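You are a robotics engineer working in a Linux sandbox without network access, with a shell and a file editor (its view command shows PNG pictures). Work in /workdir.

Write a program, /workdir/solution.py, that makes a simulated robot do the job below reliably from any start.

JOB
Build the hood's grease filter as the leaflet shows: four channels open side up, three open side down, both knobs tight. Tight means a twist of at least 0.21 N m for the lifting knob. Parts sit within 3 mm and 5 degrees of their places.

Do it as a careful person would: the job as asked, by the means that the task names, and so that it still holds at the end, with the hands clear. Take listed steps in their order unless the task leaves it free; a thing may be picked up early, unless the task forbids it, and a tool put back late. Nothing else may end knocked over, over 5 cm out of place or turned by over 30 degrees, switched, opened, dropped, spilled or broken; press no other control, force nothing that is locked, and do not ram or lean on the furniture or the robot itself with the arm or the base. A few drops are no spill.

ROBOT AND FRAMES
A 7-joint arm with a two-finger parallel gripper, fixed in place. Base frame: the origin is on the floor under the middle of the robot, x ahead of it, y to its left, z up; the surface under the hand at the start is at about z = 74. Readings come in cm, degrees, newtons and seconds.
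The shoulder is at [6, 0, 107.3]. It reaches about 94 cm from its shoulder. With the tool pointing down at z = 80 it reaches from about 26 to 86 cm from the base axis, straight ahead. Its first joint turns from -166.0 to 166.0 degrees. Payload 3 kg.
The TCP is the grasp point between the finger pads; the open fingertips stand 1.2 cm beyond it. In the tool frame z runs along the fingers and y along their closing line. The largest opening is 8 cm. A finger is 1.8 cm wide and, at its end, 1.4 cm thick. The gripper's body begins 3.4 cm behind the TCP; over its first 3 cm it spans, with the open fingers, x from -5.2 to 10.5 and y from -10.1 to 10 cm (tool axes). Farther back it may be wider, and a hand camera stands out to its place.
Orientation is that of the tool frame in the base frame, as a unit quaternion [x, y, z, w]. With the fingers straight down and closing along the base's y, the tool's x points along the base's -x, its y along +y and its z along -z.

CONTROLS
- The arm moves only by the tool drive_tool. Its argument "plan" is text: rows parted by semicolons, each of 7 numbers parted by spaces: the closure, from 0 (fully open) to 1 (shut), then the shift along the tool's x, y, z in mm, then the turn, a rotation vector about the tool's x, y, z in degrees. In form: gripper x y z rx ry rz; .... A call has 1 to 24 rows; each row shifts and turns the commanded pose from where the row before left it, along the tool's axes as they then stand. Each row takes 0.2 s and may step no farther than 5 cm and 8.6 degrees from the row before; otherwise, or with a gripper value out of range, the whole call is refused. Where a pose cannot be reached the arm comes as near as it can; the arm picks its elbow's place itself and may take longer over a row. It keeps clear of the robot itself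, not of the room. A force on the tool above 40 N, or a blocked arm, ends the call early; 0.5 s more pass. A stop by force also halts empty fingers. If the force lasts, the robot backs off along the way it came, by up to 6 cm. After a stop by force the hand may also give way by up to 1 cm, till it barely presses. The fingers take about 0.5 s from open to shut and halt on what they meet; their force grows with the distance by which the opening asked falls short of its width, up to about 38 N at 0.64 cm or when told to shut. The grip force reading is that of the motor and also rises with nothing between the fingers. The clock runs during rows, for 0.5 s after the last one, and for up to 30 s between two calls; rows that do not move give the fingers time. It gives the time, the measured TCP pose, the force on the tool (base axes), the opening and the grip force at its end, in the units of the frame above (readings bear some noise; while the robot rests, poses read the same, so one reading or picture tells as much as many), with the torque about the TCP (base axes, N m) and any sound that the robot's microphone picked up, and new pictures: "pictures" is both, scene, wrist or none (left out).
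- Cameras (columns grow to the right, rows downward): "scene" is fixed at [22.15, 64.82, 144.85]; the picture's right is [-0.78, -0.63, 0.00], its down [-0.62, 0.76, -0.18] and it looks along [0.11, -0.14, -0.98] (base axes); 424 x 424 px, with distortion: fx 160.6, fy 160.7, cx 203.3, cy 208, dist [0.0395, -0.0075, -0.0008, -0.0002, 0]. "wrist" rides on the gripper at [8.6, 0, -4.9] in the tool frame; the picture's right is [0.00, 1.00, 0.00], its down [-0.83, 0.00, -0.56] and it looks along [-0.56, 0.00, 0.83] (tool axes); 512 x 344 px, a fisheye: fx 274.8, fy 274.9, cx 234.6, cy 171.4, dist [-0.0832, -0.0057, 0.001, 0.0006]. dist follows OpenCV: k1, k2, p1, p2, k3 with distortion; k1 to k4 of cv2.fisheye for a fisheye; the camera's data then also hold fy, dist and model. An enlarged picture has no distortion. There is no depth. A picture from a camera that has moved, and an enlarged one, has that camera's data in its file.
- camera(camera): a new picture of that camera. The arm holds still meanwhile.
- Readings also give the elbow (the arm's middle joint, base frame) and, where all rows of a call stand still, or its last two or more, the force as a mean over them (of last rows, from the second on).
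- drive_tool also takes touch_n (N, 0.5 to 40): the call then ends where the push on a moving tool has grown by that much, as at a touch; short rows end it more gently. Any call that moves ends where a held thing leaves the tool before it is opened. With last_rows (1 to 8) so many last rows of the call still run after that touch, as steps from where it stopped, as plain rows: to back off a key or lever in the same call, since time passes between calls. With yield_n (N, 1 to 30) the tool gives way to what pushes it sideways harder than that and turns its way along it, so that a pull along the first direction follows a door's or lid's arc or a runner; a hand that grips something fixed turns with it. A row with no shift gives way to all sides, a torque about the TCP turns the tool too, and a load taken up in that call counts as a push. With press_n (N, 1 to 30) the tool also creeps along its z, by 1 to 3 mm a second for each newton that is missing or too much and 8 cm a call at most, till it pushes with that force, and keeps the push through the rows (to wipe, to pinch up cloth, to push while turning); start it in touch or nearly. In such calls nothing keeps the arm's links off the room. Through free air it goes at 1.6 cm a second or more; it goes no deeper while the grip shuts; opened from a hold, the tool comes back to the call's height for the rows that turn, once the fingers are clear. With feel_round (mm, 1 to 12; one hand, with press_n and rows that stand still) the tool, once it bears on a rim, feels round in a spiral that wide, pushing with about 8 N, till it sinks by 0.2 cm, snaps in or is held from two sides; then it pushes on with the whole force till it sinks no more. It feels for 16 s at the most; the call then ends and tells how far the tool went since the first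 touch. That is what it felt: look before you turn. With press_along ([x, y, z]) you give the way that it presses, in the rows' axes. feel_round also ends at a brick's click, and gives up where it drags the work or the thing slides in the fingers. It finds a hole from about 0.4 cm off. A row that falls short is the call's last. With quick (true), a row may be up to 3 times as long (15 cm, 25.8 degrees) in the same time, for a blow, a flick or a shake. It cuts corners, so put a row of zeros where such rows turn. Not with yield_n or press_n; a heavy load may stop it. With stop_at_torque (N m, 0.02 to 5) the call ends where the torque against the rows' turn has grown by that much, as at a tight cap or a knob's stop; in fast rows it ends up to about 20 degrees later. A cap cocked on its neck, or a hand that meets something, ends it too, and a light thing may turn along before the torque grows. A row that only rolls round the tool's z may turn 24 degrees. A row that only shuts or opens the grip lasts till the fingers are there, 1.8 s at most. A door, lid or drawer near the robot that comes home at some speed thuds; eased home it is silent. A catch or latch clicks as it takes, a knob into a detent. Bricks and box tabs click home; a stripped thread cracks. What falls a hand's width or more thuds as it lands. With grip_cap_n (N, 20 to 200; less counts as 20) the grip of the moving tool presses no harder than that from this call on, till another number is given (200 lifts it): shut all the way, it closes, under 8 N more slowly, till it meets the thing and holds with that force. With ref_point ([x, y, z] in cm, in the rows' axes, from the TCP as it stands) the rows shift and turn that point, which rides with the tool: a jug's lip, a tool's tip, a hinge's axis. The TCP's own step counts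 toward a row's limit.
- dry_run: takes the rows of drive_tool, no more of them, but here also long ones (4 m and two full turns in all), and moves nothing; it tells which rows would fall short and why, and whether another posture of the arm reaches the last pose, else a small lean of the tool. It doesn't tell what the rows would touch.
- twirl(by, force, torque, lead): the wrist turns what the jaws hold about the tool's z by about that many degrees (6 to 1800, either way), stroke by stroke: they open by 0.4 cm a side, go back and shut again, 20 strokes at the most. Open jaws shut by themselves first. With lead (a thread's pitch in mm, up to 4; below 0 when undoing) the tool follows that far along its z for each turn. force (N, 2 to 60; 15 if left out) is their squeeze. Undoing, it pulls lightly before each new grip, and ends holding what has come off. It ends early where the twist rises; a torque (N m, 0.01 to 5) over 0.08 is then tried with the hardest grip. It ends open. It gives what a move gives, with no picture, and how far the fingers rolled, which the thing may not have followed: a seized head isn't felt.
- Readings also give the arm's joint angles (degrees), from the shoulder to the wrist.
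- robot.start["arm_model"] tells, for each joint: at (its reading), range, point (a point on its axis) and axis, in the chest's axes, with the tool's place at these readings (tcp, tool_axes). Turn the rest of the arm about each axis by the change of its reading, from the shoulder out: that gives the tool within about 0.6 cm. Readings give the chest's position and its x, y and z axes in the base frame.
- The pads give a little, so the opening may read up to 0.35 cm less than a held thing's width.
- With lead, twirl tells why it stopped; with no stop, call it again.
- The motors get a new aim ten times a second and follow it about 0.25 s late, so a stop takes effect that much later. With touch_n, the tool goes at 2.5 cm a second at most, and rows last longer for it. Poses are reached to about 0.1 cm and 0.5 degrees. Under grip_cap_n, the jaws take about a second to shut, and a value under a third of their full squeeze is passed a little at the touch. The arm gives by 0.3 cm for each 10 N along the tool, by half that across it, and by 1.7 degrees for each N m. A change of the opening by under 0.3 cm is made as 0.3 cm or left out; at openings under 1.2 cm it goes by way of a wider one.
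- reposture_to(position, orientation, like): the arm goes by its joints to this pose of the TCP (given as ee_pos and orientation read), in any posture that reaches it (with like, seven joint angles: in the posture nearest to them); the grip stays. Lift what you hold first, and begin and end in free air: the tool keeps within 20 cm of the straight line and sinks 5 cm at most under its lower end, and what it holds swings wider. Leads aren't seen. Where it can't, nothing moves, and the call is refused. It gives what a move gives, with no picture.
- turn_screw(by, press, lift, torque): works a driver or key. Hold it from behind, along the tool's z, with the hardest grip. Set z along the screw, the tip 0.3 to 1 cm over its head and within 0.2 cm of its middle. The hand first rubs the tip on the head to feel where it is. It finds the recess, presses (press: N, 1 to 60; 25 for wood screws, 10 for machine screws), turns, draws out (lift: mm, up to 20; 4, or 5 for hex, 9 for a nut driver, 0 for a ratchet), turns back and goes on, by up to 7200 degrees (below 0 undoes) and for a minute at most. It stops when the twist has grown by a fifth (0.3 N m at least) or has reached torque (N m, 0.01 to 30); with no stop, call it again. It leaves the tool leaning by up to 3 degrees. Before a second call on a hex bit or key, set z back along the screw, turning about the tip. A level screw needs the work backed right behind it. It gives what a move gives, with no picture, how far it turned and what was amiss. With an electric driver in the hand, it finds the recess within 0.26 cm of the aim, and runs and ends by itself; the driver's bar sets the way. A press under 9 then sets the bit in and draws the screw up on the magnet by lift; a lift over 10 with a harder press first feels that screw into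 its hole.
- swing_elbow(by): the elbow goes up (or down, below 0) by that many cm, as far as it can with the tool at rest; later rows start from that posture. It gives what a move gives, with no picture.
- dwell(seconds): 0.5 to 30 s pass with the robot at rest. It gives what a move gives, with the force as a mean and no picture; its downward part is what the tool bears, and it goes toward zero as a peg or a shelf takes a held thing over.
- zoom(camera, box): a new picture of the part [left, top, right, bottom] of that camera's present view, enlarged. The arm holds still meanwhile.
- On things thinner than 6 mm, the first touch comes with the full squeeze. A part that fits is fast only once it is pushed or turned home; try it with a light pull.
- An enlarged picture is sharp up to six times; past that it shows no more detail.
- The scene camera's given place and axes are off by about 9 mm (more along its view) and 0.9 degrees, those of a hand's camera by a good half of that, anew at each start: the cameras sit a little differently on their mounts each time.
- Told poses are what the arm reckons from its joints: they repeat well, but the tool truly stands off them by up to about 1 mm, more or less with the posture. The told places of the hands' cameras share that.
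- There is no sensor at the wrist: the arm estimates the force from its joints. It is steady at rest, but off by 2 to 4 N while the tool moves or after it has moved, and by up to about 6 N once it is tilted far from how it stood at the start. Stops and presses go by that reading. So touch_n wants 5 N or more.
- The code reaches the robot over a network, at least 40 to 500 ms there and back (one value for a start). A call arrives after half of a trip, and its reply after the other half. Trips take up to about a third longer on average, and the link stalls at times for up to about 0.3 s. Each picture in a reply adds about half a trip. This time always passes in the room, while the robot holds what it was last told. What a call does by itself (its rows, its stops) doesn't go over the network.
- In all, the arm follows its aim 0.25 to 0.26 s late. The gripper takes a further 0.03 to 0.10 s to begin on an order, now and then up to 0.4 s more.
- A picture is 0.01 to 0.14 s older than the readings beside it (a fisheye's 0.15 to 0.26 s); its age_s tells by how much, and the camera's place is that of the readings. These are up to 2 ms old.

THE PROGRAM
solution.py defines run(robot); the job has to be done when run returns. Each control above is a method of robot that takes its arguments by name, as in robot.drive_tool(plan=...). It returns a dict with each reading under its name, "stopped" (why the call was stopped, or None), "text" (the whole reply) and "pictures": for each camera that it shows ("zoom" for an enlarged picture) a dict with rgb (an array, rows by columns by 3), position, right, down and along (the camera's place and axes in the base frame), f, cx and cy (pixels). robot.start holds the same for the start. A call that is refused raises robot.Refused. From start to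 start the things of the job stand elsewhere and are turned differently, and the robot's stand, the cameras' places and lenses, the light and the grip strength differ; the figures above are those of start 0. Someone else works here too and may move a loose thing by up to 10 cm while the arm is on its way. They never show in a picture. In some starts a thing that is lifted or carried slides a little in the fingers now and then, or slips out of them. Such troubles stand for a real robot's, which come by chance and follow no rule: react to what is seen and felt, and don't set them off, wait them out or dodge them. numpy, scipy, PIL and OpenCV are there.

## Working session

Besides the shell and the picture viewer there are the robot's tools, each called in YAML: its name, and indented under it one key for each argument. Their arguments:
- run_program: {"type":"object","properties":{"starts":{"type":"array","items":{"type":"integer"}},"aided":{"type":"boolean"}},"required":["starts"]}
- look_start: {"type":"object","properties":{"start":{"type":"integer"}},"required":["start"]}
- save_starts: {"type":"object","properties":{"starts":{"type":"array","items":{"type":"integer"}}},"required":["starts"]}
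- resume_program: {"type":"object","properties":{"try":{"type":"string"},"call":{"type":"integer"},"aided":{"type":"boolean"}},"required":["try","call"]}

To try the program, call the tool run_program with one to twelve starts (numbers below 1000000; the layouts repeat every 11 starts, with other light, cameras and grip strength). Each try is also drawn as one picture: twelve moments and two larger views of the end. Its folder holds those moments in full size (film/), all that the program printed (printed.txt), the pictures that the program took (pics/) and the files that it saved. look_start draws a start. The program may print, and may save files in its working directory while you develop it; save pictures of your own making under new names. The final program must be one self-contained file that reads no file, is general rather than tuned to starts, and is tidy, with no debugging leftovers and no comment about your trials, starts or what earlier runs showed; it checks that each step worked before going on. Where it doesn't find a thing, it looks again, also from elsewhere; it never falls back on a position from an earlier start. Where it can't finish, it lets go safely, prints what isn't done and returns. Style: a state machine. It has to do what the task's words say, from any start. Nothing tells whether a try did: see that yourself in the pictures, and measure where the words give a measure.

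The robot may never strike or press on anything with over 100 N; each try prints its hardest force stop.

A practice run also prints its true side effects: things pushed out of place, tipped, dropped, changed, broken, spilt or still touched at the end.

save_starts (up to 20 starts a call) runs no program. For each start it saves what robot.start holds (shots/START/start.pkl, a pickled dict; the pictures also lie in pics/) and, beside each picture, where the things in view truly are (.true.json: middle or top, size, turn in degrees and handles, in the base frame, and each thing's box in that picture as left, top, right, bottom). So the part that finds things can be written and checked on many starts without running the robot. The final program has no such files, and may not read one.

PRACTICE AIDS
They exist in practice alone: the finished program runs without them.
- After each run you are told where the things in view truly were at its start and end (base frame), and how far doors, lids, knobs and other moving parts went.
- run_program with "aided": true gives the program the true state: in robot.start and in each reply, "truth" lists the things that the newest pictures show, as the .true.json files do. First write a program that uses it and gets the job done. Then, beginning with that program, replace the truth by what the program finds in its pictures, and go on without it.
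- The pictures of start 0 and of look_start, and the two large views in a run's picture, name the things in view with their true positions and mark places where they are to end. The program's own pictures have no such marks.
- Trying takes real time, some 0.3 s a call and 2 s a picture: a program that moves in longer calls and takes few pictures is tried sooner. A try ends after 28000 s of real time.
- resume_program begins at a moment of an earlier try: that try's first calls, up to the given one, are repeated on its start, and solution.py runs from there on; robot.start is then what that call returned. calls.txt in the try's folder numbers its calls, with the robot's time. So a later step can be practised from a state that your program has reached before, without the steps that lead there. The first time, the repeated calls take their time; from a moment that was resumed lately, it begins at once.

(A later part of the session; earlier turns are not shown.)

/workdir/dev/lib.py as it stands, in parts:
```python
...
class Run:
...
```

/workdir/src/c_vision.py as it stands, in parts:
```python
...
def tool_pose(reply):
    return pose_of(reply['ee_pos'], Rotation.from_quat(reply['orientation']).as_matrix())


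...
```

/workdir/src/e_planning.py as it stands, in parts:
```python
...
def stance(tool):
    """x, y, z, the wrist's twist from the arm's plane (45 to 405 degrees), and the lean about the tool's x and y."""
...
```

```bash
cd /workdir; cat src/d_finding.py src/e_planning.py
```

```text
# ---------------------------------------------------------------- finding things on the table

def bar_contrasts(length, width, y=0.0):
    """Pairs of patches (x, y, length, width), the first on a bar and the second beside it."""
    pairs = [((x, y, length / 3, 0.7 * width), (x, y + s * (width / 2 + 0.75), length / 3, 0.9))
             for x in (-length / 3, 0, length / 3) for s in (-1, 1)]
    return pairs + 2 * [((s * (length / 2 - 1.0), y, 1.5, 0.7 * width), (s * (length / 2 + 1.0), y, 1.5, 0.7 * width))
                        for s in (-1, 1)]


FRAME_PATTERN = bar_contrasts(26.0, 5.4, 9.6) + bar_contrasts(26.0, 5.4, -9.6)
LEAFLET_PATTERN = ([((x, 1.5, 8, 2.4), (x, -1.2, 8, 1.5)) for x in (-16, -8, 0, 8, 16)]
                   + [((x, 12, 12, 12), (x, -1.2, 8, 1.5)) for x in (-12, 0, 12)]
                   + [((s * 19, 1.5, 3, 2.4), (s * 24.5, 0.9, 3, 1.5)) for s in (-1, 1)])
KNOB_PATTERN = [((0, 0, 2.1, 2.1), (*(3.0 * direction(a))[:2], 1.5, 1.5)) for a in range(0, 360, 45)]


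class Map:
    """The views put together as one picture from straight above."""
    CELL, SIZE, RANGE = 0.3, 500, 102

    def __init__(self, views, centre, height, hiding=()):
        self.centre = np.array([centre[0], centre[1], TABLE])
        steps = (np.arange(self.SIZE) - self.SIZE / 2) * self.CELL
        points = self.centre + np.dstack([*np.meshgrid(steps, steps), np.full((self.SIZE,) * 2, height)])
        total, weights = 1e-9 * np.array([160.0, 130.0, 92.0]), 1e-9
        for view in views:
            mask, pixels = view.clear.copy(), view.pixels(points)
            for thing in hiding:
                view.cover(mask, moved(thing.pose, thing.shape.bulk))
            weight = sampled(mask, pixels) * (50 / np.linalg.norm(points - view.camera[:3, 3], axis=2)) ** 12
            total, weights = total + sampled(view.rgb, pixels) * weight[..., None], weights + weight[..., None]
        red, green, blue = cv2.split((total / weights).astype(np.float32))
        self.images = {'metal': blue / (red + 10), 'paper': np.maximum(blue - 0.6 * red, 0) / 200,
                       'red': 0.4 * (red - green) / (red + 20), 'black': -0.2 * np.log(red + 20)}

    def find(self, colour, pattern, angles, count):
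        """The level poses at which the pattern of contrasts is met best."""
        middle, found = self.SIZE / 2, []
        for angle in angles:
            image = cv2.warpAffine(self.images[colour], cv2.getRotationMatrix2D((middle, middle), float(angle), 1),
                                   (self.SIZE,) * 2, borderMode=cv2.BORDER_REPLICATE)
            means = {size: cv2.blur(image, tuple(2 * int(s / self.CELL / 2) + 1 for s in size))
                     for size in {patch[2:] for pair in pattern for patch in pair}}
            score = 0
            for pair in pattern:
                on, off = (np.roll(means[p[2:]], (-round(p[1] / self.CELL), -round(p[0] / self.CELL)), (0, 1))
                           for p in pair)
                score = score + (on - off) / (np.abs(on - off) + 0.08) / len(pattern)
            for row, column in np.argwhere((score == cv2.dilate(score, np.ones((9, 9)))) & (score > 0.15)):
                offset = moved(level(0, 0, 0, angle), self.CELL * np.array([column - middle, row - middle, 0]))
                if np.linalg.norm((self.centre + offset)[:2]) < self.RANGE:
                    found.append((score[row, column], level(*(self.centre + offset), angle)))
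        poses = []
        for _, pose in sorted(found, key=lambda entry: -entry[0]):
            if all(np.linalg.norm((pose - other)[:3, 3]) > 3.5 for other in poses):
                poses.append(pose)
            if len(poses) == count:
                break
        return poses


def nearest(views, place, count):
    """The views that show that place from nearest by."""
    showing = [view for view in views if sampled(view.clear, view.pixels(place + span(-6, 6, 6)[:, None] * [1, 1, 0])).any()]
    return sorted(showing, key=lambda view: np.linalg.norm(view.camera[:3, 3] - place))[:count]


def judged(thing, views, others=()):
    return Thing(thing.shape, thing.pose, support(thing, views, others) - thing.shape.least)


def surest(things):
    return max(things, key=lambda thing: thing.margin)


def best_fit(guess, views, others, along, across, twist):
    """The best fit of a thing that lies flat, within those distances and that turn from the guess."""
    step = max(0.06, 1.5 * np.linalg.norm(views[0].camera[:3, 3] - guess.place) / views[0].focal[0])
    band, guesses = np.clip(2 * step, 0.3, across), [guess]
    if twist:
        guesses = [slide(Thing(guess.shape, guess.pose @ level(0, y, 0, 0)), views, others, 0, band, twist, step)
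                   for y in span(band - across, across - band, 2 * band)]
    guesses = [slide(guess, views, others, along, step if twist else across, 0, step) for guess in guesses]
    fits = [refine(guess, views, others, (3, 3, 0, 0, 0, 3 * twist), (2 * step, step, 0.1)) for guess in guesses]
    return surest(judged(fit, views, others) for fit in fits)


def identify(part, views, others, along, across, twist, loyalty=0.0):
    """best_fit for the part, or for what it is easily mistaken for if that fits better by more than loyalty."""
    twins = {TROUGH: [Thing(CAP, part.pose)], CAP: [Thing(TROUGH, part.pose)],
             RAIL: [Thing(RAIL, part.pose @ level(0, 0, 0, 180))]}.get(part.shape, [])
    fits = [best_fit(guess, views, others, along, across, twist * (part.shape is not KNOB)) for guess in [part] + twins]
    return max(fits, key=lambda fit: fit.margin + loyalty * (fit.shape is part.shape))


def seeming(frame, view):
    """The frame as one view of a badly known camera seems to show it."""
    guesses = [slide(Thing(frame.shape, raised(frame.pose, z)), [view], (), 3, 3, 4, 0.25) for z in (-1.5, 0, 1.5)]
    return surest(judged(refine(guess, [view], loose=(1,) * 6, reaches=(0.5, 0.25)), [view]) for guess in guesses)


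def find_frame(views, guess):
    """The frame, roughly, turned as nearly like the guess as it can be; None if the views don't show it."""
    yaw = heading(guess.pose[:, 0])
    for pose in Map(views, guess.place, 2.0).find('metal', FRAME_PATTERN, yaw + np.arange(-90, 90, 4), 4):
        for view in nearest(views, pose[:3, 3], 2):
            frame = seeming(Thing(guess.shape, pose), view)
            if frame.margin > 0:
                return Thing(frame.shape, level(*frame.place[:2], TABLE, heading(frame.pose[:, 0])))
    return None


def find_leaflet(views, frame):
    behind = heading(frame.place) - 90
    poses = Map(views, frame.place, 0.0).find('paper', LEAFLET_PATTERN, span(behind - 70, behind + 70, 3), 3)
    fits = [best_fit(Thing(LEAFLET, pose), views, [frame], 3, 1.5, 3) for pose in poses]
    return surest(fits) if any(fit.margin > 0 for fit in fits) else None


def overlap(first, second):
    """Share of the first thing's footprint that lies in the second's."""
    local = moved(inverse(second.pose) @ first.pose, first.shape.cloud)
    low, high = second.shape.boxes[:, 0].min(axis=0), second.shape.boxes[:, 1].max(axis=0)
    return ((local > low - 0.2) & (local < high + 0.2))[:, :2].all(axis=1).mean()


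def find_parts(views, fixed):
    """The parts that lie loose on the table beside the fixed things, best seen first."""
    plan, fits, parts = Map(views, fixed[0].place, 1.3, fixed), [], []
    for shape, pattern, count, along in ((CAP, bar_contrasts(19.1, 4.0), 16, 2.4), (RAIL, bar_contrasts(25.4, 3.6), 14, 1.2),
                                         (COMB, bar_contrasts(25.4, 1.8), 4, 6.0), (KNOB, KNOB_PATTERN, 6, 1.2)):
        for pose in plan.find(shape.colour, pattern, [0] if shape is KNOB else range(0, 180, 3), count):
            near = nearest(views, pose[:3, 3], 3)
            if near and all(overlap(Thing(shape, pose), other) < 0.5 for other in fixed):
                fits.append(identify(Thing(shape, pose), near, fixed, along, 0.9, 4))
    for part in sorted(fits, key=lambda fit: -fit.margin):
        if part.margin > 0 and all(overlap(part, other) < 0.3 for other in parts):
            parts.append(part)
    return parts


def calibrate(frame, views):
    """Fits the camera's mount and the frame together to those of the views that show it; None if they disagree."""
    seen = {view: seeming(frame, view) for view in views}
    views = [view for view in views if seen[view].margin > 0]
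    if len(views) < 6:
        return None
    guides = [seen[view].pose for view in views]
    frame = refine(frame, views, reaches=(0.3, 0.3, 0.15, 0.1), eye_loose=(1,) * 6, guides=guides)
    return frame if all(support(frame, [view]) > 0.55 for view in views) else None

# ---------------------------------------------------------------- where the arm can go

FLIP = nudge([0, 0, 0, 180, 0, 0])
SHOULDER = np.array([6.0, 0.0, 107.3])
UPPER_ARM, FOREARM, WRIST_OFFSET, HAND_LENGTH = 32.66, 39.28, 8.8, 20.7
PALM = [box(-2.1, 2.1, -9.8, 9.8, -6, -3.4), box(-2.1, 2.1, -10.4, 10.4, -6, -4.0), box(-5.5, 0, -1.8, 1.8, -6, -4.4),
        box(-3.5, 3.5, -10.6, 10.6, -12, -5.1), box(3.5, 10.9, -2.6, 2.6, -10, -4.8), box(-7, 7, -7, 7, -28, -7)]
CRUISE = TABLE + 10.0


def upright(x, y, z, yaw):
    return level(x, y, z, yaw) @ FLIP


def cruising(tool):
    """The pose, brought up to the height at which the hand travels."""
    return raised(tool, max(0, CRUISE - tool[2, 3]))


def azimuth(place):
    return heading(place[:2] - SHOULDER[:2])


def radius(place):
    return np.linalg.norm(place[:2] - SHOULDER[:2])


def stance(tool):
    """x, y, z, the wrist's twist from the arm's plane (45 to 405 degrees), and the lean about the tool's x and y."""
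    axis = np.cross(-UP, tool[:3, 2])
    lean = axis * np.degrees(np.arccos(np.clip(-tool[2, 2], -1, 1))) / (np.linalg.norm(axis) + 1e-12)
    straight = turned(-lean) @ tool[:3, :3]
    twist = (heading(straight[:, 0]) - azimuth(tool[:3, 3]) - 45) % 360 + 45
    return np.r_[tool[:3, 3], twist, (lean @ straight)[:2]]


def tool_at(numbers):
    return upright(*numbers[:3], numbers[3] + azimuth(numbers[:2])) @ nudge([0, 0, 0, *numbers[4:], 0])


def wrist_of(tool):
    """The top of the hand and the wrist's centre, with the elbow up."""
    top = moved(tool, [0, 0, -HAND_LENGTH])
    inward = SHOULDER - top - tool[:3, 2] * ((SHOULDER - top) @ tool[:3, 2])
    return top, top + WRIST_OFFSET * inward / np.linalg.norm(inward)


def spare_reach(tool):
    """By how much (cm) the pose lies within the arm's reach and its wrist's turn."""
    twist = stance(tool)[3]
    return min(UPPER_ARM + FOREARM - 0.7 - np.linalg.norm(wrist_of(tool)[1] - SHOULDER),
               radius(tool[:3, 3]) - 28, (twist - 82) / 5, (368 - twist) / 5)


class Room:
    """The things that the hand, what it holds and the forearm have to clear from above."""

    def __init__(self, things):
        self.points = np.vstack([np.empty((0, 3))] + [moved(thing.pose, thing.shape.tops) for thing in things])
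        self.berths = np.array([thing.shape.berth for thing in things for _ in thing.shape.tops])
        self.tall = self.points[self.points[:, 2] > TABLE + 9]

    def clearance(self, tool, gap, held=None):
        """Least room (cm, 3 at most) beyond the things' berths. held is a thing posed in the tool's frame."""
        boxes = np.array(finger_boxes(gap) + PALM)
        lowest = moved(tool, [0, 0, 0])[2] + np.minimum(*(boxes * tool[2, :3]).swapaxes(0, 1)).sum(axis=1).min()
        if lowest < TABLE + 0.1:
            return lowest - TABLE - 0.1
        near = (self.points[:, 2] > lowest - 5) & (np.abs(self.points - tool[:3, 3])[:, :2].max(axis=1) < 28)
        points, berths = moved(inverse(tool), self.points[near]), self.berths[near]
        boxes[:, 0, 2] = -30
        room = (box_distance(points, boxes) - berths).min(initial=3)
        if held:
            room = min(room, self.gap_to(Thing(held.shape, tool @ held.pose)))
        top, wrist = wrist_of(tool)
        way = SHOULDER + 30 * UP - wrist
        links = np.array([(top + wrist) / 2, wrist, *(wrist + way * k / np.linalg.norm(way) for k in (6, 12, 18))])
        return (np.linalg.norm(self.tall[:, None] - links, axis=2) - 10).min(initial=room)

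    def gap_to(self, part):
        """Least room beside and under a part."""
        x, y, _ = part.shape.size / 2
        return (box_distance(moved(inverse(part.pose), self.points), box(-x, x, -y, y, 0, 30)[None]) - self.berths).min()

    def ease(self, tool, gap):
        """Least of the spare reach and the clearance."""
        reach = spare_reach(tool)
        return min(reach, self.clearance(tool, gap)) if reach > 0 else reach

    def route(self, start, goal, gap, held=None):
        """Tool poses from start to goal, round the leaflet if need be; None if there is no clear way."""
        ends = stance(start), stance(goal)
        need = min(1.5, *(self.clearance(tool, gap, held) - 0.15 for tool in (start, goal)))
        for pulls in sorted(itertools.product((0, 7, 14, 24, 36), repeat=2), key=sum):
            for veer in (0, 40, -40) if any(pulls) else (0,):
                vias = [end - np.r_[pull * direction(azimuth(end) + s * veer), 0, 0, 0]
                        for end, pull, s in zip(ends, pulls, (1, -1))]
                for via in vias:
                    via[2] = max(via[2], min(CRUISE, max(ends[0][2], ends[1][2])))
                poses = [tool_at(numbers) for numbers in waypoints([ends[0], *vias, ends[1]])]
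                if all(wrist_reaches(tool) and self.clearance(tool, gap, held) >= need for tool in poses):
                    return poses
        return None


def wrist_reaches(tool):
    return np.linalg.norm(wrist_of(tool)[1] - SHOULDER) < UPPER_ARM + FOREARM - 0.4


def waypoints(stances):
    """Stances a short step apart along the given ones, kept away from the robot's base."""
    nearest_allowed = min(33, radius(stances[0]), radius(stances[-1]))
    for first, second in itertools.pairwise(stances):
        change = second - first
        count = max(np.linalg.norm(change[:3]) / 3.5, np.abs(change[3:]).max() / 7)
        for share in span(0, 1, 1 / max(count, 1e-9))[1:] if count > 1e-6 else ():
            numbers = first + share * change
            numbers[:3] += max(0, nearest_allowed - radius(numbers)) * direction(azimuth(numbers))
            yield numbers


# ---------------------------------------------------------------- how each part is taken and where it goes

@dataclass(frozen=True)
class Handling:
    """How the fingers deal with a part."""
    width: float  # what the opening reads while they hold it
    gap: float  # the opening with which they come and go
    height: float  # of the TCP over the part's underside
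    across: tuple  # places of the TCP across the part
    mark: float  # the feature along the part that the camera has to see; 0 for none
    entry: float  # height over the table from which it is let into its seat
    sights: tuple  # shifts of the tool (x, y) from over the seat, where the camera sees the frame beside the part
    spots: tuple  # places (along, height) on which a fingertip can press to draw it over the table


HANDLING = {
    TROUGH: Handling(0.18, 1.25, 1.6, (-1.94, 1.94), 9.55, 4.7, ((5, 0),), ((0, 0.12), (-6, 0.12), (6, 0.12))),
    CAP: Handling(3.96, 4.8, 1.6, (0,), 9.55, 4.7, ((5, 0),), ((0, 1.6), (-6, 1.6), (6, 1.6))),
    COMB: Handling(1.3, 2.3, 1.6, (0,), 0, 4.7, ((9, 2), (9, -2)),
                   ((0, 0.5), (-6, 0.5), (6, 0.5), (-11, 1.62), (11, 1.62))),
    RAIL: Handling(3.57, 4.4, 1.35, (0,), 9.6, 7.0, ((5, 4.5), (5, -4.5)), ((0, 0.9), (-5, 0.9), (5, 0.9))),
    KNOB: Handling(2.89, 3.9, 1.7, (0,), 0, 7.0, ((0, 3), (0, -3)), ((0, 1.8),))}

STEPS = [[Thing(TROUGH, level(x, 0, 0.3, 90)) for x in (-9, 9, -3, 3)],
         [Thing(COMB, level(0, y, 1.9, 0)) for y in (-6, 6)],
         [Thing(CAP, level(x, 0, 2.4, 90)) for x in (0, -6, 6)],
         [Thing(RAIL, level(0, y, 4.1, yaw)) for y, yaw in ((-10.1, 180), (10.1, 0))],
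         [Thing(KNOB, level(0, y, 5.0, 0)) for y in (-10.8, 10.8)]]


def alike(shape):
    """The turns about its upright that leave the part as it is."""
    return {RAIL: (0,), KNOB: range(0, 360, 30)}.get(shape, (0, 180))


def grips(shape, eye):
    """The tool's poses in a part's frame, best first: near its middle, with its mark under the camera."""
    how = HANDLING[shape]
    places = how.mark - eye.mount[0, 3] + np.array([1.0, 0.4, 1.6]) if how.mark else [-3.0 * (shape is COMB)]
    return [level(0, 0, 0, yaw) @ upright(along, across, how.height, 0)
            for along in places for across in how.across for yaw in ((0, 180) if shape is RAIL else (0,))]


def presses(part, room):
    """The best poses of the shut fingers on the part; they lean for more reach, or to keep off a neighbour."""
    corners = np.array(list(itertools.product((-0.9, 0.9), (-1.45, 1.45), [1.2])))
    own, options = Room([part]), []
    leans = [(0, 0), *itertools.product((8, 16, 24, 32, 40, 48), (0, 50, -50))]
    for (lean, side), (along, height), twist in itertools.product(leans, HANDLING[part.shape].spots, range(90, 361, 15)):
        spot = moved(part.pose, [along, 0, height])
        tool = nudge([0, 0, 0, *lean * direction(azimuth(spot) - 90 + side)]) @ upright(0, 0, 0, twist + azimuth(spot))
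        tips = moved(tool, corners)
        tool[:3, 3] = spot - tips[tips[:, 2] < tips[:, 2].min() + 0.1].mean(axis=0)
        if (spare_reach(cruising(tool)) > 0 and spare_reach(tool) > 0.5 and own.clearance(raised(tool, 0.3), 0) > 0
                and (ease := room.ease(tool, 0)) > 0.2):
            options.append(((lean + abs(along)) / 10 + (abs(side) + abs(twist - 200)) / 200 - min(ease, 2), tool))
    return [tool for _, tool in sorted(options, key=lambda option: option[0])[:20]]


@dataclass
class Plan:
    """A part, turned by spin, the grip on it, and its seat, turned by turn; no seat if it is only put down."""
    part: Thing
    spin: float
    grip: np.ndarray
    seat: Thing = None
    turn: float = 0


class Bench:
    """What is known of the things on the table, and the plans that follow from it."""

    def __init__(self, eye):
        self.eye, self.frame, self.leaflet, self.outline = eye, None, None, None
        self.loose, self.filled, self.blanks = [], [], []

    def fill(self, seat):
        self.filled.append(seat)
        self.frame = Thing(assembled(self.filled), self.frame.pose)

    def things(self, but=None):
        return [thing for thing in (self.frame, self.leaflet, *self.loose) if thing and thing is not but]

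    def trust(self, part):
        """The part's margin, less something for each time that a close look found nothing at its place."""
        return part.margin - 0.15 * sum(np.linalg.norm(part.place - blank) < 2.5 for blank in self.blanks)

    def wanted(self, shape):
        """The surest loose parts of that shape, as many as there are empty seats for them."""
        count = sum(seat.shape is shape and seat not in self.filled for step in STEPS for seat in step)
        parts = [part for part in self.loose if part.shape is shape and self.trust(part) > 0]
        return sorted(parts, key=self.trust, reverse=True)[:count]

    def open_seats(self):
        """The empty seats of the leaflet's first unfinished step."""
        return next((seats for step in STEPS if (seats := [seat for seat in step if seat not in self.filled])), [])

    def widen(self):
        """Notes that the table reaches at least as far as the things that stand on it."""
        parts = [part for shape in HANDLING for part in self.wanted(shape)]
        points = [moved(thing.pose, thing.shape.cloud)[:, :2] for thing in (self.frame, self.leaflet, *parts)]
        self.outline = cv2.convexHull(np.vstack(points + ([] if self.outline is None else [self.outline])
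                                                ).astype(np.float32))[:, 0]

    def on_table(self, part):
        ends = moved(part.pose, np.outer([-0.3, 0.3], [part.shape.size[0], 0, 0]))
        return all(cv2.pointPolygonTest(self.outline, tuple(end[:2]), True) > -1 for end in ends)

    def seatings(self):
        """For each grip on the part that is due: (cost, grip, seat, turn) of its best way into a seat, if any."""
        seats, room, options = self.open_seats(), Room([Thing(FRAME, self.frame.pose), self.leaflet]), []
        for grip in grips(seats[0].shape, self.eye):
            ways = []
            for (rank, seat), turn in itertools.product(enumerate(seats), alike(seats[0].shape)):
                tool = self.frame.pose @ seat.pose @ level(0, 0, 0, turn) @ grip
                if (ease := room.ease(tool, HANDLING[seat.shape].gap)) > 0:
                    ways.append((rank + abs(stance(tool)[3] - 220) / 200 - min(ease, 0.5), grip, seat, turn))
            options += [min(ways, key=lambda way: way[0])] if ways else []
        return options

    def plans(self, part, room, seatings, least=0.0):
        """(cost, plan) for each way of taking the part as it lies with at least that much room to spare."""
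        for (rank, (cost, grip, seat, turn)), spin in itertools.product(enumerate(seatings), alike(part.shape)):
            tool = part.pose @ level(0, 0, 0, spin) @ grip
            if (ease := room.ease(tool, HANDLING[part.shape].gap)) > least:
                cost += rank / 50 + abs(stance(tool)[3] - 220) / 200 - 4 * min(ease, 0.6)
                yield cost, Plan(part, spin, grip, seat, turn)

    def due_parts(self):
        return self.wanted(self.open_seats()[0].shape)

    def best_plan(self):
        """The best way to seat one of the parts that are due, else to lift one so as to lay it down better."""
        parts = self.due_parts()
        for seatings in (self.seatings(), [(0, grip, None, 0) for grip in grips(parts[0].shape, self.eye)]):
            options = [option for part in parts for option in self.plans(part, Room(self.things(part)), seatings)]
            if options:
                return min(options, key=lambda option: option[0])[1]
        return None

    def slides(self, part, room):
        """The free ways of the part over the table, shortest first, each as a list of shifts."""
        least = min(0.2, room.gap_to(part) - 0.05)
        ways, seen = [[(0, 0)]], {(0, 0)}
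        for way in ways:
            for dx, dy in ((1, 0), (0, 1), (-1, 0), (0, -1), (1, 1), (-1, 1), (-1, -1), (1, -1)):
                cell = (way[-1][0] + dx, way[-1][1] + dy)
                if cell not in seen and len(way) < 14:
                    seen.add(cell)
                    shifts = [level(1.7 * x, 1.7 * y, 0, 0) for x, y in way[1:] + [cell]]
                    after = Thing(part.shape, shifts[-1] @ part.pose)
                    if self.on_table(after) and room.gap_to(after) > least:
                        ways.append(way + [cell])
                        yield shifts

    def best_draw(self, part):
        """A pose in which to press on the part and the shifts that bring it to where it can be taken, or None."""
        room = Room(self.things(part))
        tools, seatings = presses(part, room), self.seatings()
        for obstacles in (room, Room([self.frame, self.leaflet])) if tools else ():
            for shifts in self.slides(part, obstacles):
                if any(self.plans(Thing(part.shape, shifts[-1] @ part.pose), obstacles, seatings, 0.9)):
                    for tool in tools:
                        if all(obstacles.ease(shift @ tool, 0) > 0.1 for shift in shifts[::-1]):
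                            return tool, shifts
        return None

    def parking(self, held, near):
        """The nearest free place on the table for the held part from which it can be taken well, or None."""
        room, seatings, gap = Room(self.things()), self.seatings(), HANDLING[held.shape].gap
        grid = itertools.product(*(span(low, high, 3) for low, high in zip(self.outline.min(0), self.outline.max(0))))
        for x, y in sorted(grid, key=lambda place: np.linalg.norm(place - near[:2])):
            for yaw in range(0, 360, 30):
                part = Thing(held.shape, level(x, y, TABLE, yaw))
                if not self.on_table(part) or np.abs(moved(inverse(self.frame.pose), part.place)[:2]).max() < 13:
                    continue
                if (room.gap_to(part) > 1.5 and room.ease(part.pose @ inverse(held.pose), gap) > 0.8
                        and any(self.plans(part, room, seatings, 0.8))):
                    return part
        return None
```

```bash
cd /workdir; cat dev/lib.py dev/ed.py dev/mk.py dev/rec.py build.sh dev/t6.py; ls runs/018_start27; head -c 1500 runs/018_start27/calls.txt
```

```text
import glob,pickle,sys,time,os
import numpy as np
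np.set_printoptions(suppress=True,linewidth=200,precision=3)
for f in sorted(glob.glob('/workdir/src/[a-x]_*.py')): exec(compile(open(f).read(),f,'exec'))
def data(n): return pickle.load(open(sorted(glob.glob(f'/workdir/runs/*_start{n}/data.pkl'))[-1],'rb'))
def draw(view,things,others=(),sc=2,mask=True):
    im=view.rgb.copy()
    if mask: im[...,2]+=60*(1-view.clear)
    im=cv2.resize(np.clip(im,0,255).astype(np.uint8)[...,::-1],None,fx=sc,fy=sc,interpolation=cv2.INTER_CUBIC)
    for t in things:
        _,px,n,_=view.edges(t,[o for o in others if o is not t])
        ag=view.agreement(t.shape.colour,px[:,None]+n[:,None]*np.array([-1.,0,1])[:,None],n[:,None]).max(1) if len(px) else []
        for (u,v),a in zip((px+.5)*sc-.5,ag): cv2.circle(im,(int(round(u)),int(round(v))),1,(0,255,0) if a>.4 else (255,0,255),-1)
    return im
def sheet(L,n,out='/workdir/tmp/a.png'):
    h=max(a.shape[0] for a in L);w=max(a.shape[1] for a in L); M=np.zeros(((len(L)+n-1)//n*h,n*w,3),np.uint8)
    for i,a in enumerate(L): M[i//n*h:i//n*h+a.shape[0],i%n*w:i%n*w+a.shape[1]]=a
    cv2.imwrite(out,M)
def show(p): return np.r_[p[:3,3],turn_of(p)].round(2)
SH={s.name:s for s in (FRAME,LEAFLET,TROUGH,CAP,COMB,RAIL,KNOB)}
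def TH(t): return t and Thing(SH[t[0]],t[1],t[2] if len(t)>2 else .2)
class Run:
    def __init__(s,name):
        s.dir=sorted(glob.glob(f'/workdir/runs/{name}*'))[-1]; s.start,s.calls=pickle.load(open(s.dir+'/data.pkl','rb')); s.eye=Eye(s.start); s.eye.mount=s.calls[-1][3]['mount']
    def r(s,n): return s.calls[n-1][2]
    def st(s,n): return s.calls[min(n-1,len(s.calls)-1)][3]
    def view(s,n): return View(s.eye,s.r(n))
    def pics(s,a=1,b=10**6): return [n for n in range(a,min(b,len(s.calls))+1) if 'wrist' in s.r(n).get('pictures',{})]
    def held(s,n,k=0):
        h=TH(s.st(n+k)['held']); return h and Thing(h.shape,tool_pose(s.r(n))@h.pose)
    def frame(s,n): return Thing(assembled([TH(t) for t in s.st(n)['filled']]),s.st(n)['frame'][1])
    def raw(s,n,sc=1):
        im=cv2.resize(s.r(n)['pictures']['wrist']['rgb'][...,::-1],None,fx=sc,fy=sc,interpolation=cv2.INTER_CUBIC); cv2.putText(im,'%d %s'%(n,s.st(n)['state'][1]),(4,16),0,.55,(0,255,255),1); return im
def log(*a): pass
def sub(p,a,b):
    s=open(p).read(); assert s.count(a)>=1,(p,a); open(p,'w').write(s.replace(a,b))
def between(p,a,b,new):
    s=open(p).read(); i=s.index(a); j=s.index(b,i) if b else len(s); open(p,'w').write(s[:i]+new+s[j:])
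G,B,C,D,P,A,J=['/workdir/src/%s.py'%n for n in 'a_geometry b_shapes c_vision d_finding e_planning f_arm g_job'.split()]
# python3 dev/mk.py RUN CALL snippet : solution.py that restores the job's state after that call and runs the snippet (job, arm, bench)
exec(open('/workdir/dev/lib.py').read())
R=Run(sys.argv[1]); n=int(sys.argv[2]); st=R.st(n+1)
def lit(v):
    if isinstance(v,np.ndarray): return 'np.array(%r)'%v.tolist()
    if isinstance(v,dict): return '{'+','.join('%r:%s'%(k,lit(a)) for k,a in v.items())+'}'
    if isinstance(v,(list,tuple)): return '['+','.join(map(lit,v))+']'
    return repr(float(v)) if isinstance(v,np.floating) else repr(v)
snip=sys.argv[3]; snip=open(snip).read() if os.path.exists(snip) else snip
os.system('cd /workdir; ./build.sh dev >/dev/null')
op=R.calls[n-1][1].get('plan'); op=8*(1-float(op.split(';')[-1].split()[0])) if op else R.r(n)['finger_gap']
open('/workdir/solution.py','a').write('''
ST=%s; TOLD=%s; OPENING=%r
def run(robot):
    SH={s.name:s for s in (FRAME,LEAFLET,TROUGH,CAP,COMB,RAIL,KNOB)}; TH=lambda t: t and Thing(SH[t[0]],t[1],t[2] if len(t)>2 else .2)
    seat=lambda t: t and [s for step in STEPS for s in step if s.shape.name==t[0] and np.allclose(s.pose,t[1])][0]
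    def init(s,r): s.told=TOLD; s.mount=ST['mount']
    Eye.__init__=init
    robot=Recorder(robot); robot.start.setdefault('pictures',{}); self=job=Job(robot); arm=job.arm; bench=job.bench; arm.opening=OPENING
    bench.frame,bench.leaflet,bench.loose,bench.filled,job.held=TH(ST['frame']),TH(ST['leaflet']),[TH(t) for t in ST['loose']],[seat(t) for t in ST['filled']],TH(ST['held']); bench.widen()
    bench.frame=Thing(assembled(bench.filled),bench.frame.pose)
    if ST.get('outline') is not None: bench.outline=ST['outline'].astype(np.float32)
    if p:=ST['plan']:
        part=TH(p[0]); part=min([q for q in bench.loose if np.linalg.norm(q.place-part.place)<1]+[part],key=lambda q:q is part)
        job.plan=Plan(part,p[4] if len(p)>4 else 0,p[1],seat(p[2]),p[3])
    try:
%s
    finally: robot.save()
'''%(lit(st),lit(R.eye.told),op,'\n'.join('        '+l for l in snip.split('\n'))))
print(st['state'],len(st['filled']),st['held'] and st['held'][0],R.r(n)['ee_pos'])

import pickle, time, traceback
LOG = []; CALLS = []
def fmt(v):
    if isinstance(v, tuple) and len(v) == 2 and all(getattr(a, 'shape', None) == (4, 4) for a in v): return 'd' + fmt(inverse(v[0]) @ v[1])
    if getattr(v, 'shape', None) == (4, 4): return fmt(np.r_[v[:3, 3], turn_of(v)])
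    if isinstance(v, (np.ndarray, list)): return '[' + ' '.join('%.2f' % a for a in np.ravel(v)) + ']'
    if isinstance(v, (float, np.floating)): return '%.2f' % v
    return str(v)
def log(*a): LOG.append('%d ' % len(CALLS) + ' '.join(map(fmt, a)))
class Recorder:
    def __init__(s, robot): s.r = robot; s.start = robot.start; s.Refused = robot.Refused; s.t0 = time.time()
    def __getattr__(s, name):
        def call(**k):
            import sys
            f = sys._getframe(1); job = None; names = []
            while f:
                if type(f.f_locals.get('self')).__name__ == 'Job': job = f.f_locals['self']; names.append(f.f_code.co_name)
                f = f.f_back
            r = getattr(s.r, name)(**k); b = job.bench if job else None
            T = lambda t: t and (t.shape.name, t.pose.copy(), t.margin)
            st = job and dict(state=names[::-1], mount=job.arm.eye.mount, frame=T(b.frame), leaflet=T(b.leaflet), loose=[T(t) for t in b.loose], filled=[T(t) for t in b.filled], held=T(job.held),
                              plan=job.plan and (T(job.plan.part), job.plan.grip, T(job.plan.seat), job.plan.turn, job.plan.spin), outline=b.outline)
            CALLS.append((name, k, r, st))
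            if r['stopped'] and 'as much as was asked' not in r['stopped'] and 'torque asked' not in r['stopped']: log('STOP', name, r['stopped'][:150])
            if 'sound' in r['text'] or 'heard' in r['text']: log('SOUND', [l for l in r['text'].split('\n') if 'sound' in l or 'heard' in l][0])
            if 'out of reach' in r['text'] and name != 'swing_elbow': log('REACH', [l for l in r['text'].split('\n') if 'out of reach' in l][0])
            return r
        return call
    def save(s):
        log('real time', time.time() - s.t0, 'robot time', CALLS[-1][2].get('time_s') if CALLS else 0, traceback.format_exc())
        open('log.txt', 'w').write('\n'.join(LOG) + '\n'); pickle.dump((s.start, CALLS), open('data.pkl', 'wb'))
#!/bin/bash
# ./build.sh dev|final
cd /workdir
if [ "$1" = final ]; then cat src/[a-x]_*.py | grep -v "#D$" | sed "s/ #F$//" > solution.py; else cat src/[a-x]_*.py dev/rec.py | grep -v "#F$" > solution.py; fi
python3 -m pyflakes solution.py 2>/dev/null; python3 -c "import solution" && wc -l solution.py
exec(open('/workdir/dev/t7.py').read())
class E: pass
def simulate(m,F,Lf,P):
    eye=E(); eye.mount=m; B=Bench(eye); B.frame,B.leaflet,B.loose=F,Lf,list(P); B.widen(); out=[]; ex=[]; drawn=list(P)
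    at=[upright(*F.place[:2],CRUISE,azimuth(F.place)+180)]
    def go(goal,held=None,tag='NOROUTE'):
        goal=cruising(goal); r=Room(B.things()).route(at[0],goal,HANDLING[B.open_seats()[0].shape].gap,held)
        if r is None: out.append(tag)
        else: ex.extend(r); at[0]=goal
    while B.open_seats() and len(out)<40:
        pl=B.best_plan()
        if pl is None:
            for p in B.due_parts():
                d=B.best_draw(p); d=d and (d[0],d[1][-1])
                if d: break
            else: out.append('STUCK'); break
            out.append('[draw %s %.0f lean %.0f]'%(p.shape.name[-5:],np.linalg.norm(d[1][:3,3]),np.hypot(*stance(d[0])[4:]))); go(d[0])
            at[0]=d[1]@at[0]; q=Thing(p.shape,d[1]@p.pose,.3); B.loose=[q if a is p else a for a in B.loose]; drawn.append(q); continue
        e=Room(B.things(pl.part)).ease(pl.part.pose@level(0,0,0,pl.spin)@pl.grip,HANDLING[pl.part.shape].gap)
        go(pl.part.pose@level(0,0,0,pl.spin)@pl.grip); B.loose.remove(pl.part); held=Thing(pl.part.shape,inverse(pl.grip))
        if pl.seat is None:
            q=B.parking(held,pl.part.place); out.append('[park]')
            if q is None: out.append('NOPARK'); break
            q.margin=.3; go(q.pose@pl.grip,held); B.loose.append(q); drawn.append(q); continue
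        t=F.pose@pl.seat.pose@level(0,0,0,pl.turn)@pl.grip
        for x,y in HANDLING[pl.part.shape].sights: go(t@level(x,y,0,0),held,'nosight')
        go(t,held)
        out.append('%.1f'%e); B.fill(pl.seat)
    return out,plot([F,Lf]+drawn,'',ex)
if __name__=='__main__':
  L=[]
  for n in W:
    t0=time.time(); out,im=simulate(*world(n)); print(n,'%.0fs'%(time.time()-t0),*out); cv2.putText(im,str(n),(5,20),0,.7,(0,0,0)); L.append(im)
  sheet(L,3)
calls.txt
data.pkl
film
film.png
log.txt
pics
printed.txt
solution.py
1 2.5 s drive_tool
2 4.8 s drive_tool
3 6.9 s drive_tool
4 11.4 s drive_tool
5 13.8 s drive_tool
6 16.8 s drive_tool
7 19.6 s drive_tool
8 25.0 s drive_tool
9 27.8 s drive_tool
10 30.3 s drive_tool
11 32.6 s drive_tool
12 35.2 s drive_tool
13 44.8 s drive_tool
14 50.2 s drive_tool
15 52.1 s drive_tool
16 54.3 s drive_tool
17 56.5 s drive_tool
18 58.7 s drive_tool
19 62.0 s drive_tool
20 74.6 s drive_tool
21 76.3 s drive_tool
22 80.0 s drive_tool
23 81.5 s drive_tool
24 82.9 s drive_tool
25 85.9 s drive_tool
26 88.2 s drive_tool
27 90.6 s drive_tool
28 92.8 s drive_tool
29 95.0 s drive_tool
30 107.5 s drive_tool
31 109.2 s drive_tool
32 112.9 s drive_tool
33 114.6 s drive_tool
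34 118.5 s drive_tool
35 119.9 s drive_tool
36 121.3 s drive_tool
37 122.9 s drive_tool
38 126.1 s drive_tool
39 128.3 s drive_tool
40 130.5 s drive_tool
41 132.7 s drive_tool
42 134.9 s drive_tool
43 147.6 s drive_tool
44 149.3 s drive_tool
45 153.1 s drive_tool
46 154.8 s drive_tool
47 155.9 s drive_tool
48 159.7 s drive_tool
49 161.1 s drive_tool
50 162.2 s drive_tool
51 163.8 s drive_tool
52 167.7 s drive_tool
53 168.8 s drive_tool
54 171.7 s drive_tool
55 173.1 s drive_tool
56 174.2 s drive_tool
57 175.4 s drive_tool
58 176.6 s drive_tool
59 177.7 s drive_tool
60 183.4 s drive_tool
61 184.9 s drive_tool
62 186.1 s drive_tool
63 187.7 s drive_tool
64 191.3 s drive_tool
65 192.9 s drive_tool
66 196.7 s drive_tool
67 198.4 s drive_tool
68 202.3 s drive_tool
69 203.9 s drive_tool
70 205.1 s drive_tool
7
```

```bash
cd /workdir; cat > tmp/q.py <<'E'
exec(open('/workdir/dev/lib.py').read())
for name,a,b in (('018_start27',368,384),('018_start32',340,356)):
    R=Run(name)
    for n in range(a,b):
        nm,k,r,st=R.calls[n-1]
        print(n,nm,st['state'][-2:],{q:v for q,v in k.items() if q!='plan'},r['ee_pos'],'tw %.0f'%stance(tool_pose(r))[3],r.get('joint angles'),r['elbow'],r['finger_gap'],r['wrist_force'],r['stopped'],r.get('fingers rolled'),r.get('strokes'))
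    print()
print(R.start['arm_model'])
E
python3 tmp/q.py
```

```text
368 drive_tool ['run', 'insert'] {} [20.9, 32.27, 82.69] tw 218 [67.1, 2.0, -1.9, 163.7, -0.5, 14.6, -38.0] [9.91, 8.51, 138.59] 2.9 [0.2, -1.3, 1.0] None None None
369 drive_tool ['run', 'insert'] {} [20.92, 32.37, 82.69] tw 218 [67.1, 2.1, -1.8, 163.6, -0.5, 14.6, -37.9] [9.91, 8.51, 138.59] 2.9 [0.9, -1.8, 0.3] None None None
370 drive_tool ['run', 'insert'] {} [20.91, 32.38, 82.68] tw 218 [67.1, 2.1, -1.8, 163.6, -0.5, 14.6, -37.9] [9.91, 8.51, 138.59] 2.9 [0.9, -1.8, 0.3] None None None
371 drive_tool ['run', 'insert'] {} [20.91, 32.38, 82.69] tw 218 [67.1, 2.1, -1.8, 163.6, -0.5, 14.6, -37.9] [9.91, 8.51, 138.59] 2.9 [0.9, -1.9, 0.3] None None None
372 drive_tool ['run', 'insert'] {} [20.86, 32.28, 82.68] tw 218 [67.1, 2.0, -1.8, 163.7, -0.5, 14.5, -37.9] [9.91, 8.51, 138.59] 2.9 [1.4, -1.2, 0.5] None None None
373 drive_tool ['run', 'insert'] {} [20.9, 32.36, 82.69] tw 218 [67.0, 2.1, -1.6, 163.4, 1.0, 15.1, -38.9] [9.9, 8.59, 138.6] 2.9 [0.1, -1.2, 0.2] None None None
374 drive_tool ['run', 'insert'] {'touch_n': 7} [20.93, 32.35, 82.09] tw 218 [66.8, 3.4, -1.4, 163.2, 1.2, 13.9, -39.1] [10.19, 9.19, 138.41] 2.9 [0.3, -1.5, 0.3] stopped in row 5: the force on the tool changed by as much as was asked; the commanded pose now lies on the row's line, as far along as the tool got None None
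375 drive_tool ['run', 'insert'] {'press_n': 8, 'feel_round': 3} [20.58, 31.95, 81.23] tw 216 [65.1, 5.0, 0.4, 164.0, -0.2, 11.4, -35.7] [10.6, 9.97, 138.11] 2.84 [6.9, -5.4, 7.8] None None None
376 twirl ['run', 'tighten'] {'by': 720, 'lead': np.int64(1), 'force': 15, 'torque': 0.3} [20.49, 32.01, 81.14] tw 376 [148.8, 23.8, -68.6, 158.7, 63.0, 24.9, 119.3] [-3.31, 14.59, 135.0] 2.9 [1.3, -0.7, 0.7] the arm has no room for the strokes 174.0 10
377 drive_tool ['run', 'tighten'] {} [20.55, 31.94, 80.71] tw 377 [146.1, 23.7, -65.9, 158.5, 63.8, 24.1, 118.5] [-2.9, 15.01, 134.91] 2.95 [-1.0, -0.4, 0.5] None None None
378 twirl ['run', 'tighten'] {'by': 720, 'lead': np.int64(1), 'force': 15, 'torque': 0.3} [20.56, 31.95, 80.71] tw 375 [146.8, 24.4, -66.4, 158.4, 65.0, 24.6, 118.8] [-3.31, 15.09, 134.7] 2.93 [0.4, -1.4, 0.9] the arm has no room for the strokes 0.0 3
379 drive_tool ['run', 'tighten'] {} [20.56, 31.95, 80.71] tw 375 [146.8, 24.4, -66.4, 158.4, 65.0, 24.7, 118.8] [-3.31, 15.09, 134.7] 2.93 [0.4, -1.4, 0.9] None None None
380 twirl ['run', 'tighten'] {'by': 720, 'lead': np.int64(1), 'force': 15, 'torque': 0.3} [20.56, 31.95, 80.72] tw 375 [146.8, 24.3, -66.3, 158.4, 65.2, 24.6, 118.8] [-3.31, 15.09, 134.7] 2.92 [0.4, -1.4, 0.9] the arm has no room for the strokes 0.0 3
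381 drive_tool ['run', 'tighten'] {} [20.56, 31.95, 80.72] tw 375 [146.8, 24.3, -66.3, 158.4, 65.2, 24.6, 118.8] [-3.31, 15.09, 134.7] 2.92 [0.4, -1.4, 0.9] None None None
382 twirl ['run', 'tighten'] {'by': 720, 'lead': np.int64(1), 'force': 15, 'torque': 0.3} [20.56, 31.96, 80.72] tw 375 [146.8, 24.3, -66.3, 158.4, 65.5, 24.4, 118.8] [-3.31, 15.09, 134.7] 2.92 [0.5, -1.3, 0.9] the arm has no room for the strokes 0.0 3
383 drive_tool ['run', 'tighten'] {} [20.56, 31.96, 80.72] tw 375 [146.8, 24.3, -66.2, 158.4, 65.5, 24.4, 118.8] [-3.31, 15.09, 134.7] 2.92 [0.5, -1.3, 0.8] None None None

340 drive_tool ['carry', 'travel'] {'pictures': 'wrist'} [24.31, 30.01, 83.83] tw 225 [41.4, -1.1, 17.5, 164.7, 0.9, 16.4, -45.8] [9.81, 6.61, 139.1] 2.88 [-1.3, 0.2, -0.2] None None None
341 drive_tool ['run', 'insert'] {} [21.47, 29.3, 83.79] tw 222 [43.9, -3.8, 19.7, 168.2, 4.5, 15.4, -45.1] [8.22, 5.9, 139.29] 2.88 [-0.1, 0.2, 0.1] None None None
342 drive_tool ['run', 'insert'] {'touch_n': 7} [21.46, 29.35, 82.46] tw 222 [42.7, -0.3, 19.6, 167.9, 0.1, 12.4, -42.0] [9.71, 7.19, 138.9] 2.88 [-0.9, -0.4, 0.3] None None None
343 drive_tool ['run', 'insert'] {} [21.43, 29.39, 82.59] tw 222 [42.8, -0.5, 19.7, 167.9, 0.4, 12.6, -42.3] [9.62, 7.1, 138.98] 2.88 [-0.8, -0.4, -0.2] None None None
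344 drive_tool ['run', 'insert'] {} [21.41, 29.26, 82.71] tw 222 [43.1, -0.9, 19.8, 168.1, 3.3, 12.8, -44.7] [9.38, 6.97, 138.99] 2.88 [-0.7, 0.7, -0.3] None None None
345 drive_tool ['run', 'insert'] {} [21.41, 29.26, 82.57] tw 222 [43.0, -0.6, 19.8, 168.1, 2.9, 12.5, -44.4] [9.49, 7.12, 139.0] 2.88 [-1.6, 0.6, -0.7] None None None
346 drive_tool ['run', 'insert'] {} [21.49, 29.37, 82.68] tw 222 [42.8, -0.8, 19.8, 167.9, 0.9, 12.9, -42.6] [9.51, 7.0, 139.01] 2.88 [-1.0, 0.1, -0.4] None None None
347 drive_tool ['run', 'insert'] {} [21.43, 29.28, 82.66] tw 222 [42.8, -0.9, 19.8, 168.1, 1.0, 12.8, -42.7] [9.4, 6.99, 139.01] 2.88 [-1.2, 0.1, -0.3] None None None
348 drive_tool ['run', 'insert'] {'touch_n': 7} [21.39, 29.25, 81.28] tw 222 [42.5, 2.8, 18.5, 167.7, -3.3, 9.5, -40.1] [11.19, 8.29, 138.51] 2.88 [-0.6, 0.2, 0.0] stopped in row 9: the force on the tool changed by as much as was asked; the commanded pose now lies on the row's line, as far along as the tool got None None
349 twirl ['run', 'tighten'] {'by': 720, 'lead': np.int64(1), 'force': 15, 'torque': 0.3} [21.28, 29.2, 82.08] tw 262 [42.6, 0.6, 19.5, 168.1, -0.5, 11.4, -81.7] [10.09, 7.5, 138.81] 0.0 [-0.4, -0.4, -0.2] the grip shut on nothing 140.0 2
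350 drive_tool ['run', 'tighten'] {} [21.31, 29.28, 81.81] tw 262 [42.4, 1.5, 19.2, 167.8, -2.3, 10.9, -80.4] [10.49, 7.8, 138.71] 0.0 [-1.5, 0.3, -0.4] stopped in row 2: the force on the tool passed its limit at 123 N (the readings are from after the stop); the commanded pose is now the measured one None None
351 twirl ['run', 'tighten'] {'by': 720, 'lead': np.int64(1), 'force': 15, 'torque': 0.3} [21.27, 29.25, 81.74] tw 262 [42.5, 1.6, 19.2, 167.9, -2.6, 10.7, -80.1] [10.6, 7.89, 138.7] 0.0 [-1.4, 1.5, 0.0] the jaws are shut, and hold nothing 0.0 0
352 drive_tool ['run', 'tighten'] {} [21.36, 29.34, 81.74] tw 262 [41.5, 1.7, 20.1, 167.7, -2.7, 11.0, -80.0] [10.6, 7.89, 138.7] 0.0 [-0.8, 0.0, 0.5] stopped in row 3: the force on the tool passed its limit at 93 N (the readings are from after the stop); the commanded pose is now the measured one None None
353 twirl ['run', 'tighten'] {'by': 720, 'lead': np.int64(1), 'force': 15, 'torque': 0.3} [21.33, 29.36, 81.73] tw 262 [41.4, 1.7, 20.1, 167.7, -3.0, 10.8, -79.8] [10.6, 7.89, 138.7] 0.0 [-1.1, 0.8, 0.0] the force on the tool passed its limit at 40 N (the readings are from after the stop); the commanded pose is now the measured one 0.0 0
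354 drive_tool ['run', 'tighten'] {} [21.35, 29.37, 81.72] tw 262 [41.4, 1.8, 20.2, 167.7, -3.0, 10.8, -79.8] [10.68, 7.9, 138.61] 0.0 [-1.5, -1.0, 0.3] stopped in row 2: the force on the tool passed its limit at 60 N (the readings are from after the stop); the commanded pose is now the measured one None None
355 twirl ['run', 'tighten'] {'by': 720, 'lead': np.int64(1), 'force': 15, 'torque': 0.3} [21.34, 29.38, 81.72] tw 262 [41.4, 1.8, 20.2, 167.7, -3.0, 10.8, -79.8] [10.68, 7.9, 138.61] 0.0 [-1.7, -0.9, -0.1] the jaws are shut, and hold nothing 0.0 0

{'at': [36.32, -38.52, -11.48, 151.99, -7.81, 66.16, 30.42], 'range': [[-164.0, 164.0], [-99.0, 99.0], [-164.0, 164.0], [6.0, 174.0], [-164.0, 164.0], [-33.0, 179.0], [-209.0, 119.0]], 'point': [[6.0, 0.0, 0.0], [6.0, 0.0, 0.0], [-9.86, -11.66, 24.72], [-3.79, -9.23, 29.76], [29.9, 9.28, 21.72], [29.9, 9.28, 21.72], [37.49, 13.74, 11.02]], 'axis': [[0.0, 0.0, 1.0], [-0.5923, 0.8057, 0.0], [-0.5018, -0.3689, 0.7824], [-0.455, 0.8818, 0.1239], [0.7885, 0.4637, -0.4041], [-0.5071, 0.8619, -0.0004], [0.0003, -0.0003, -1.0]], 'slides': [False, False, False, False, False, False, False], 'tcp': [37.49, 13.74, 1.02], 'tool_axes': [[-1.0, -0.0008, -0.0003], [-0.0008, 1.0, -0.0003], [0.0003, -0.0003, -1.0]]}
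```

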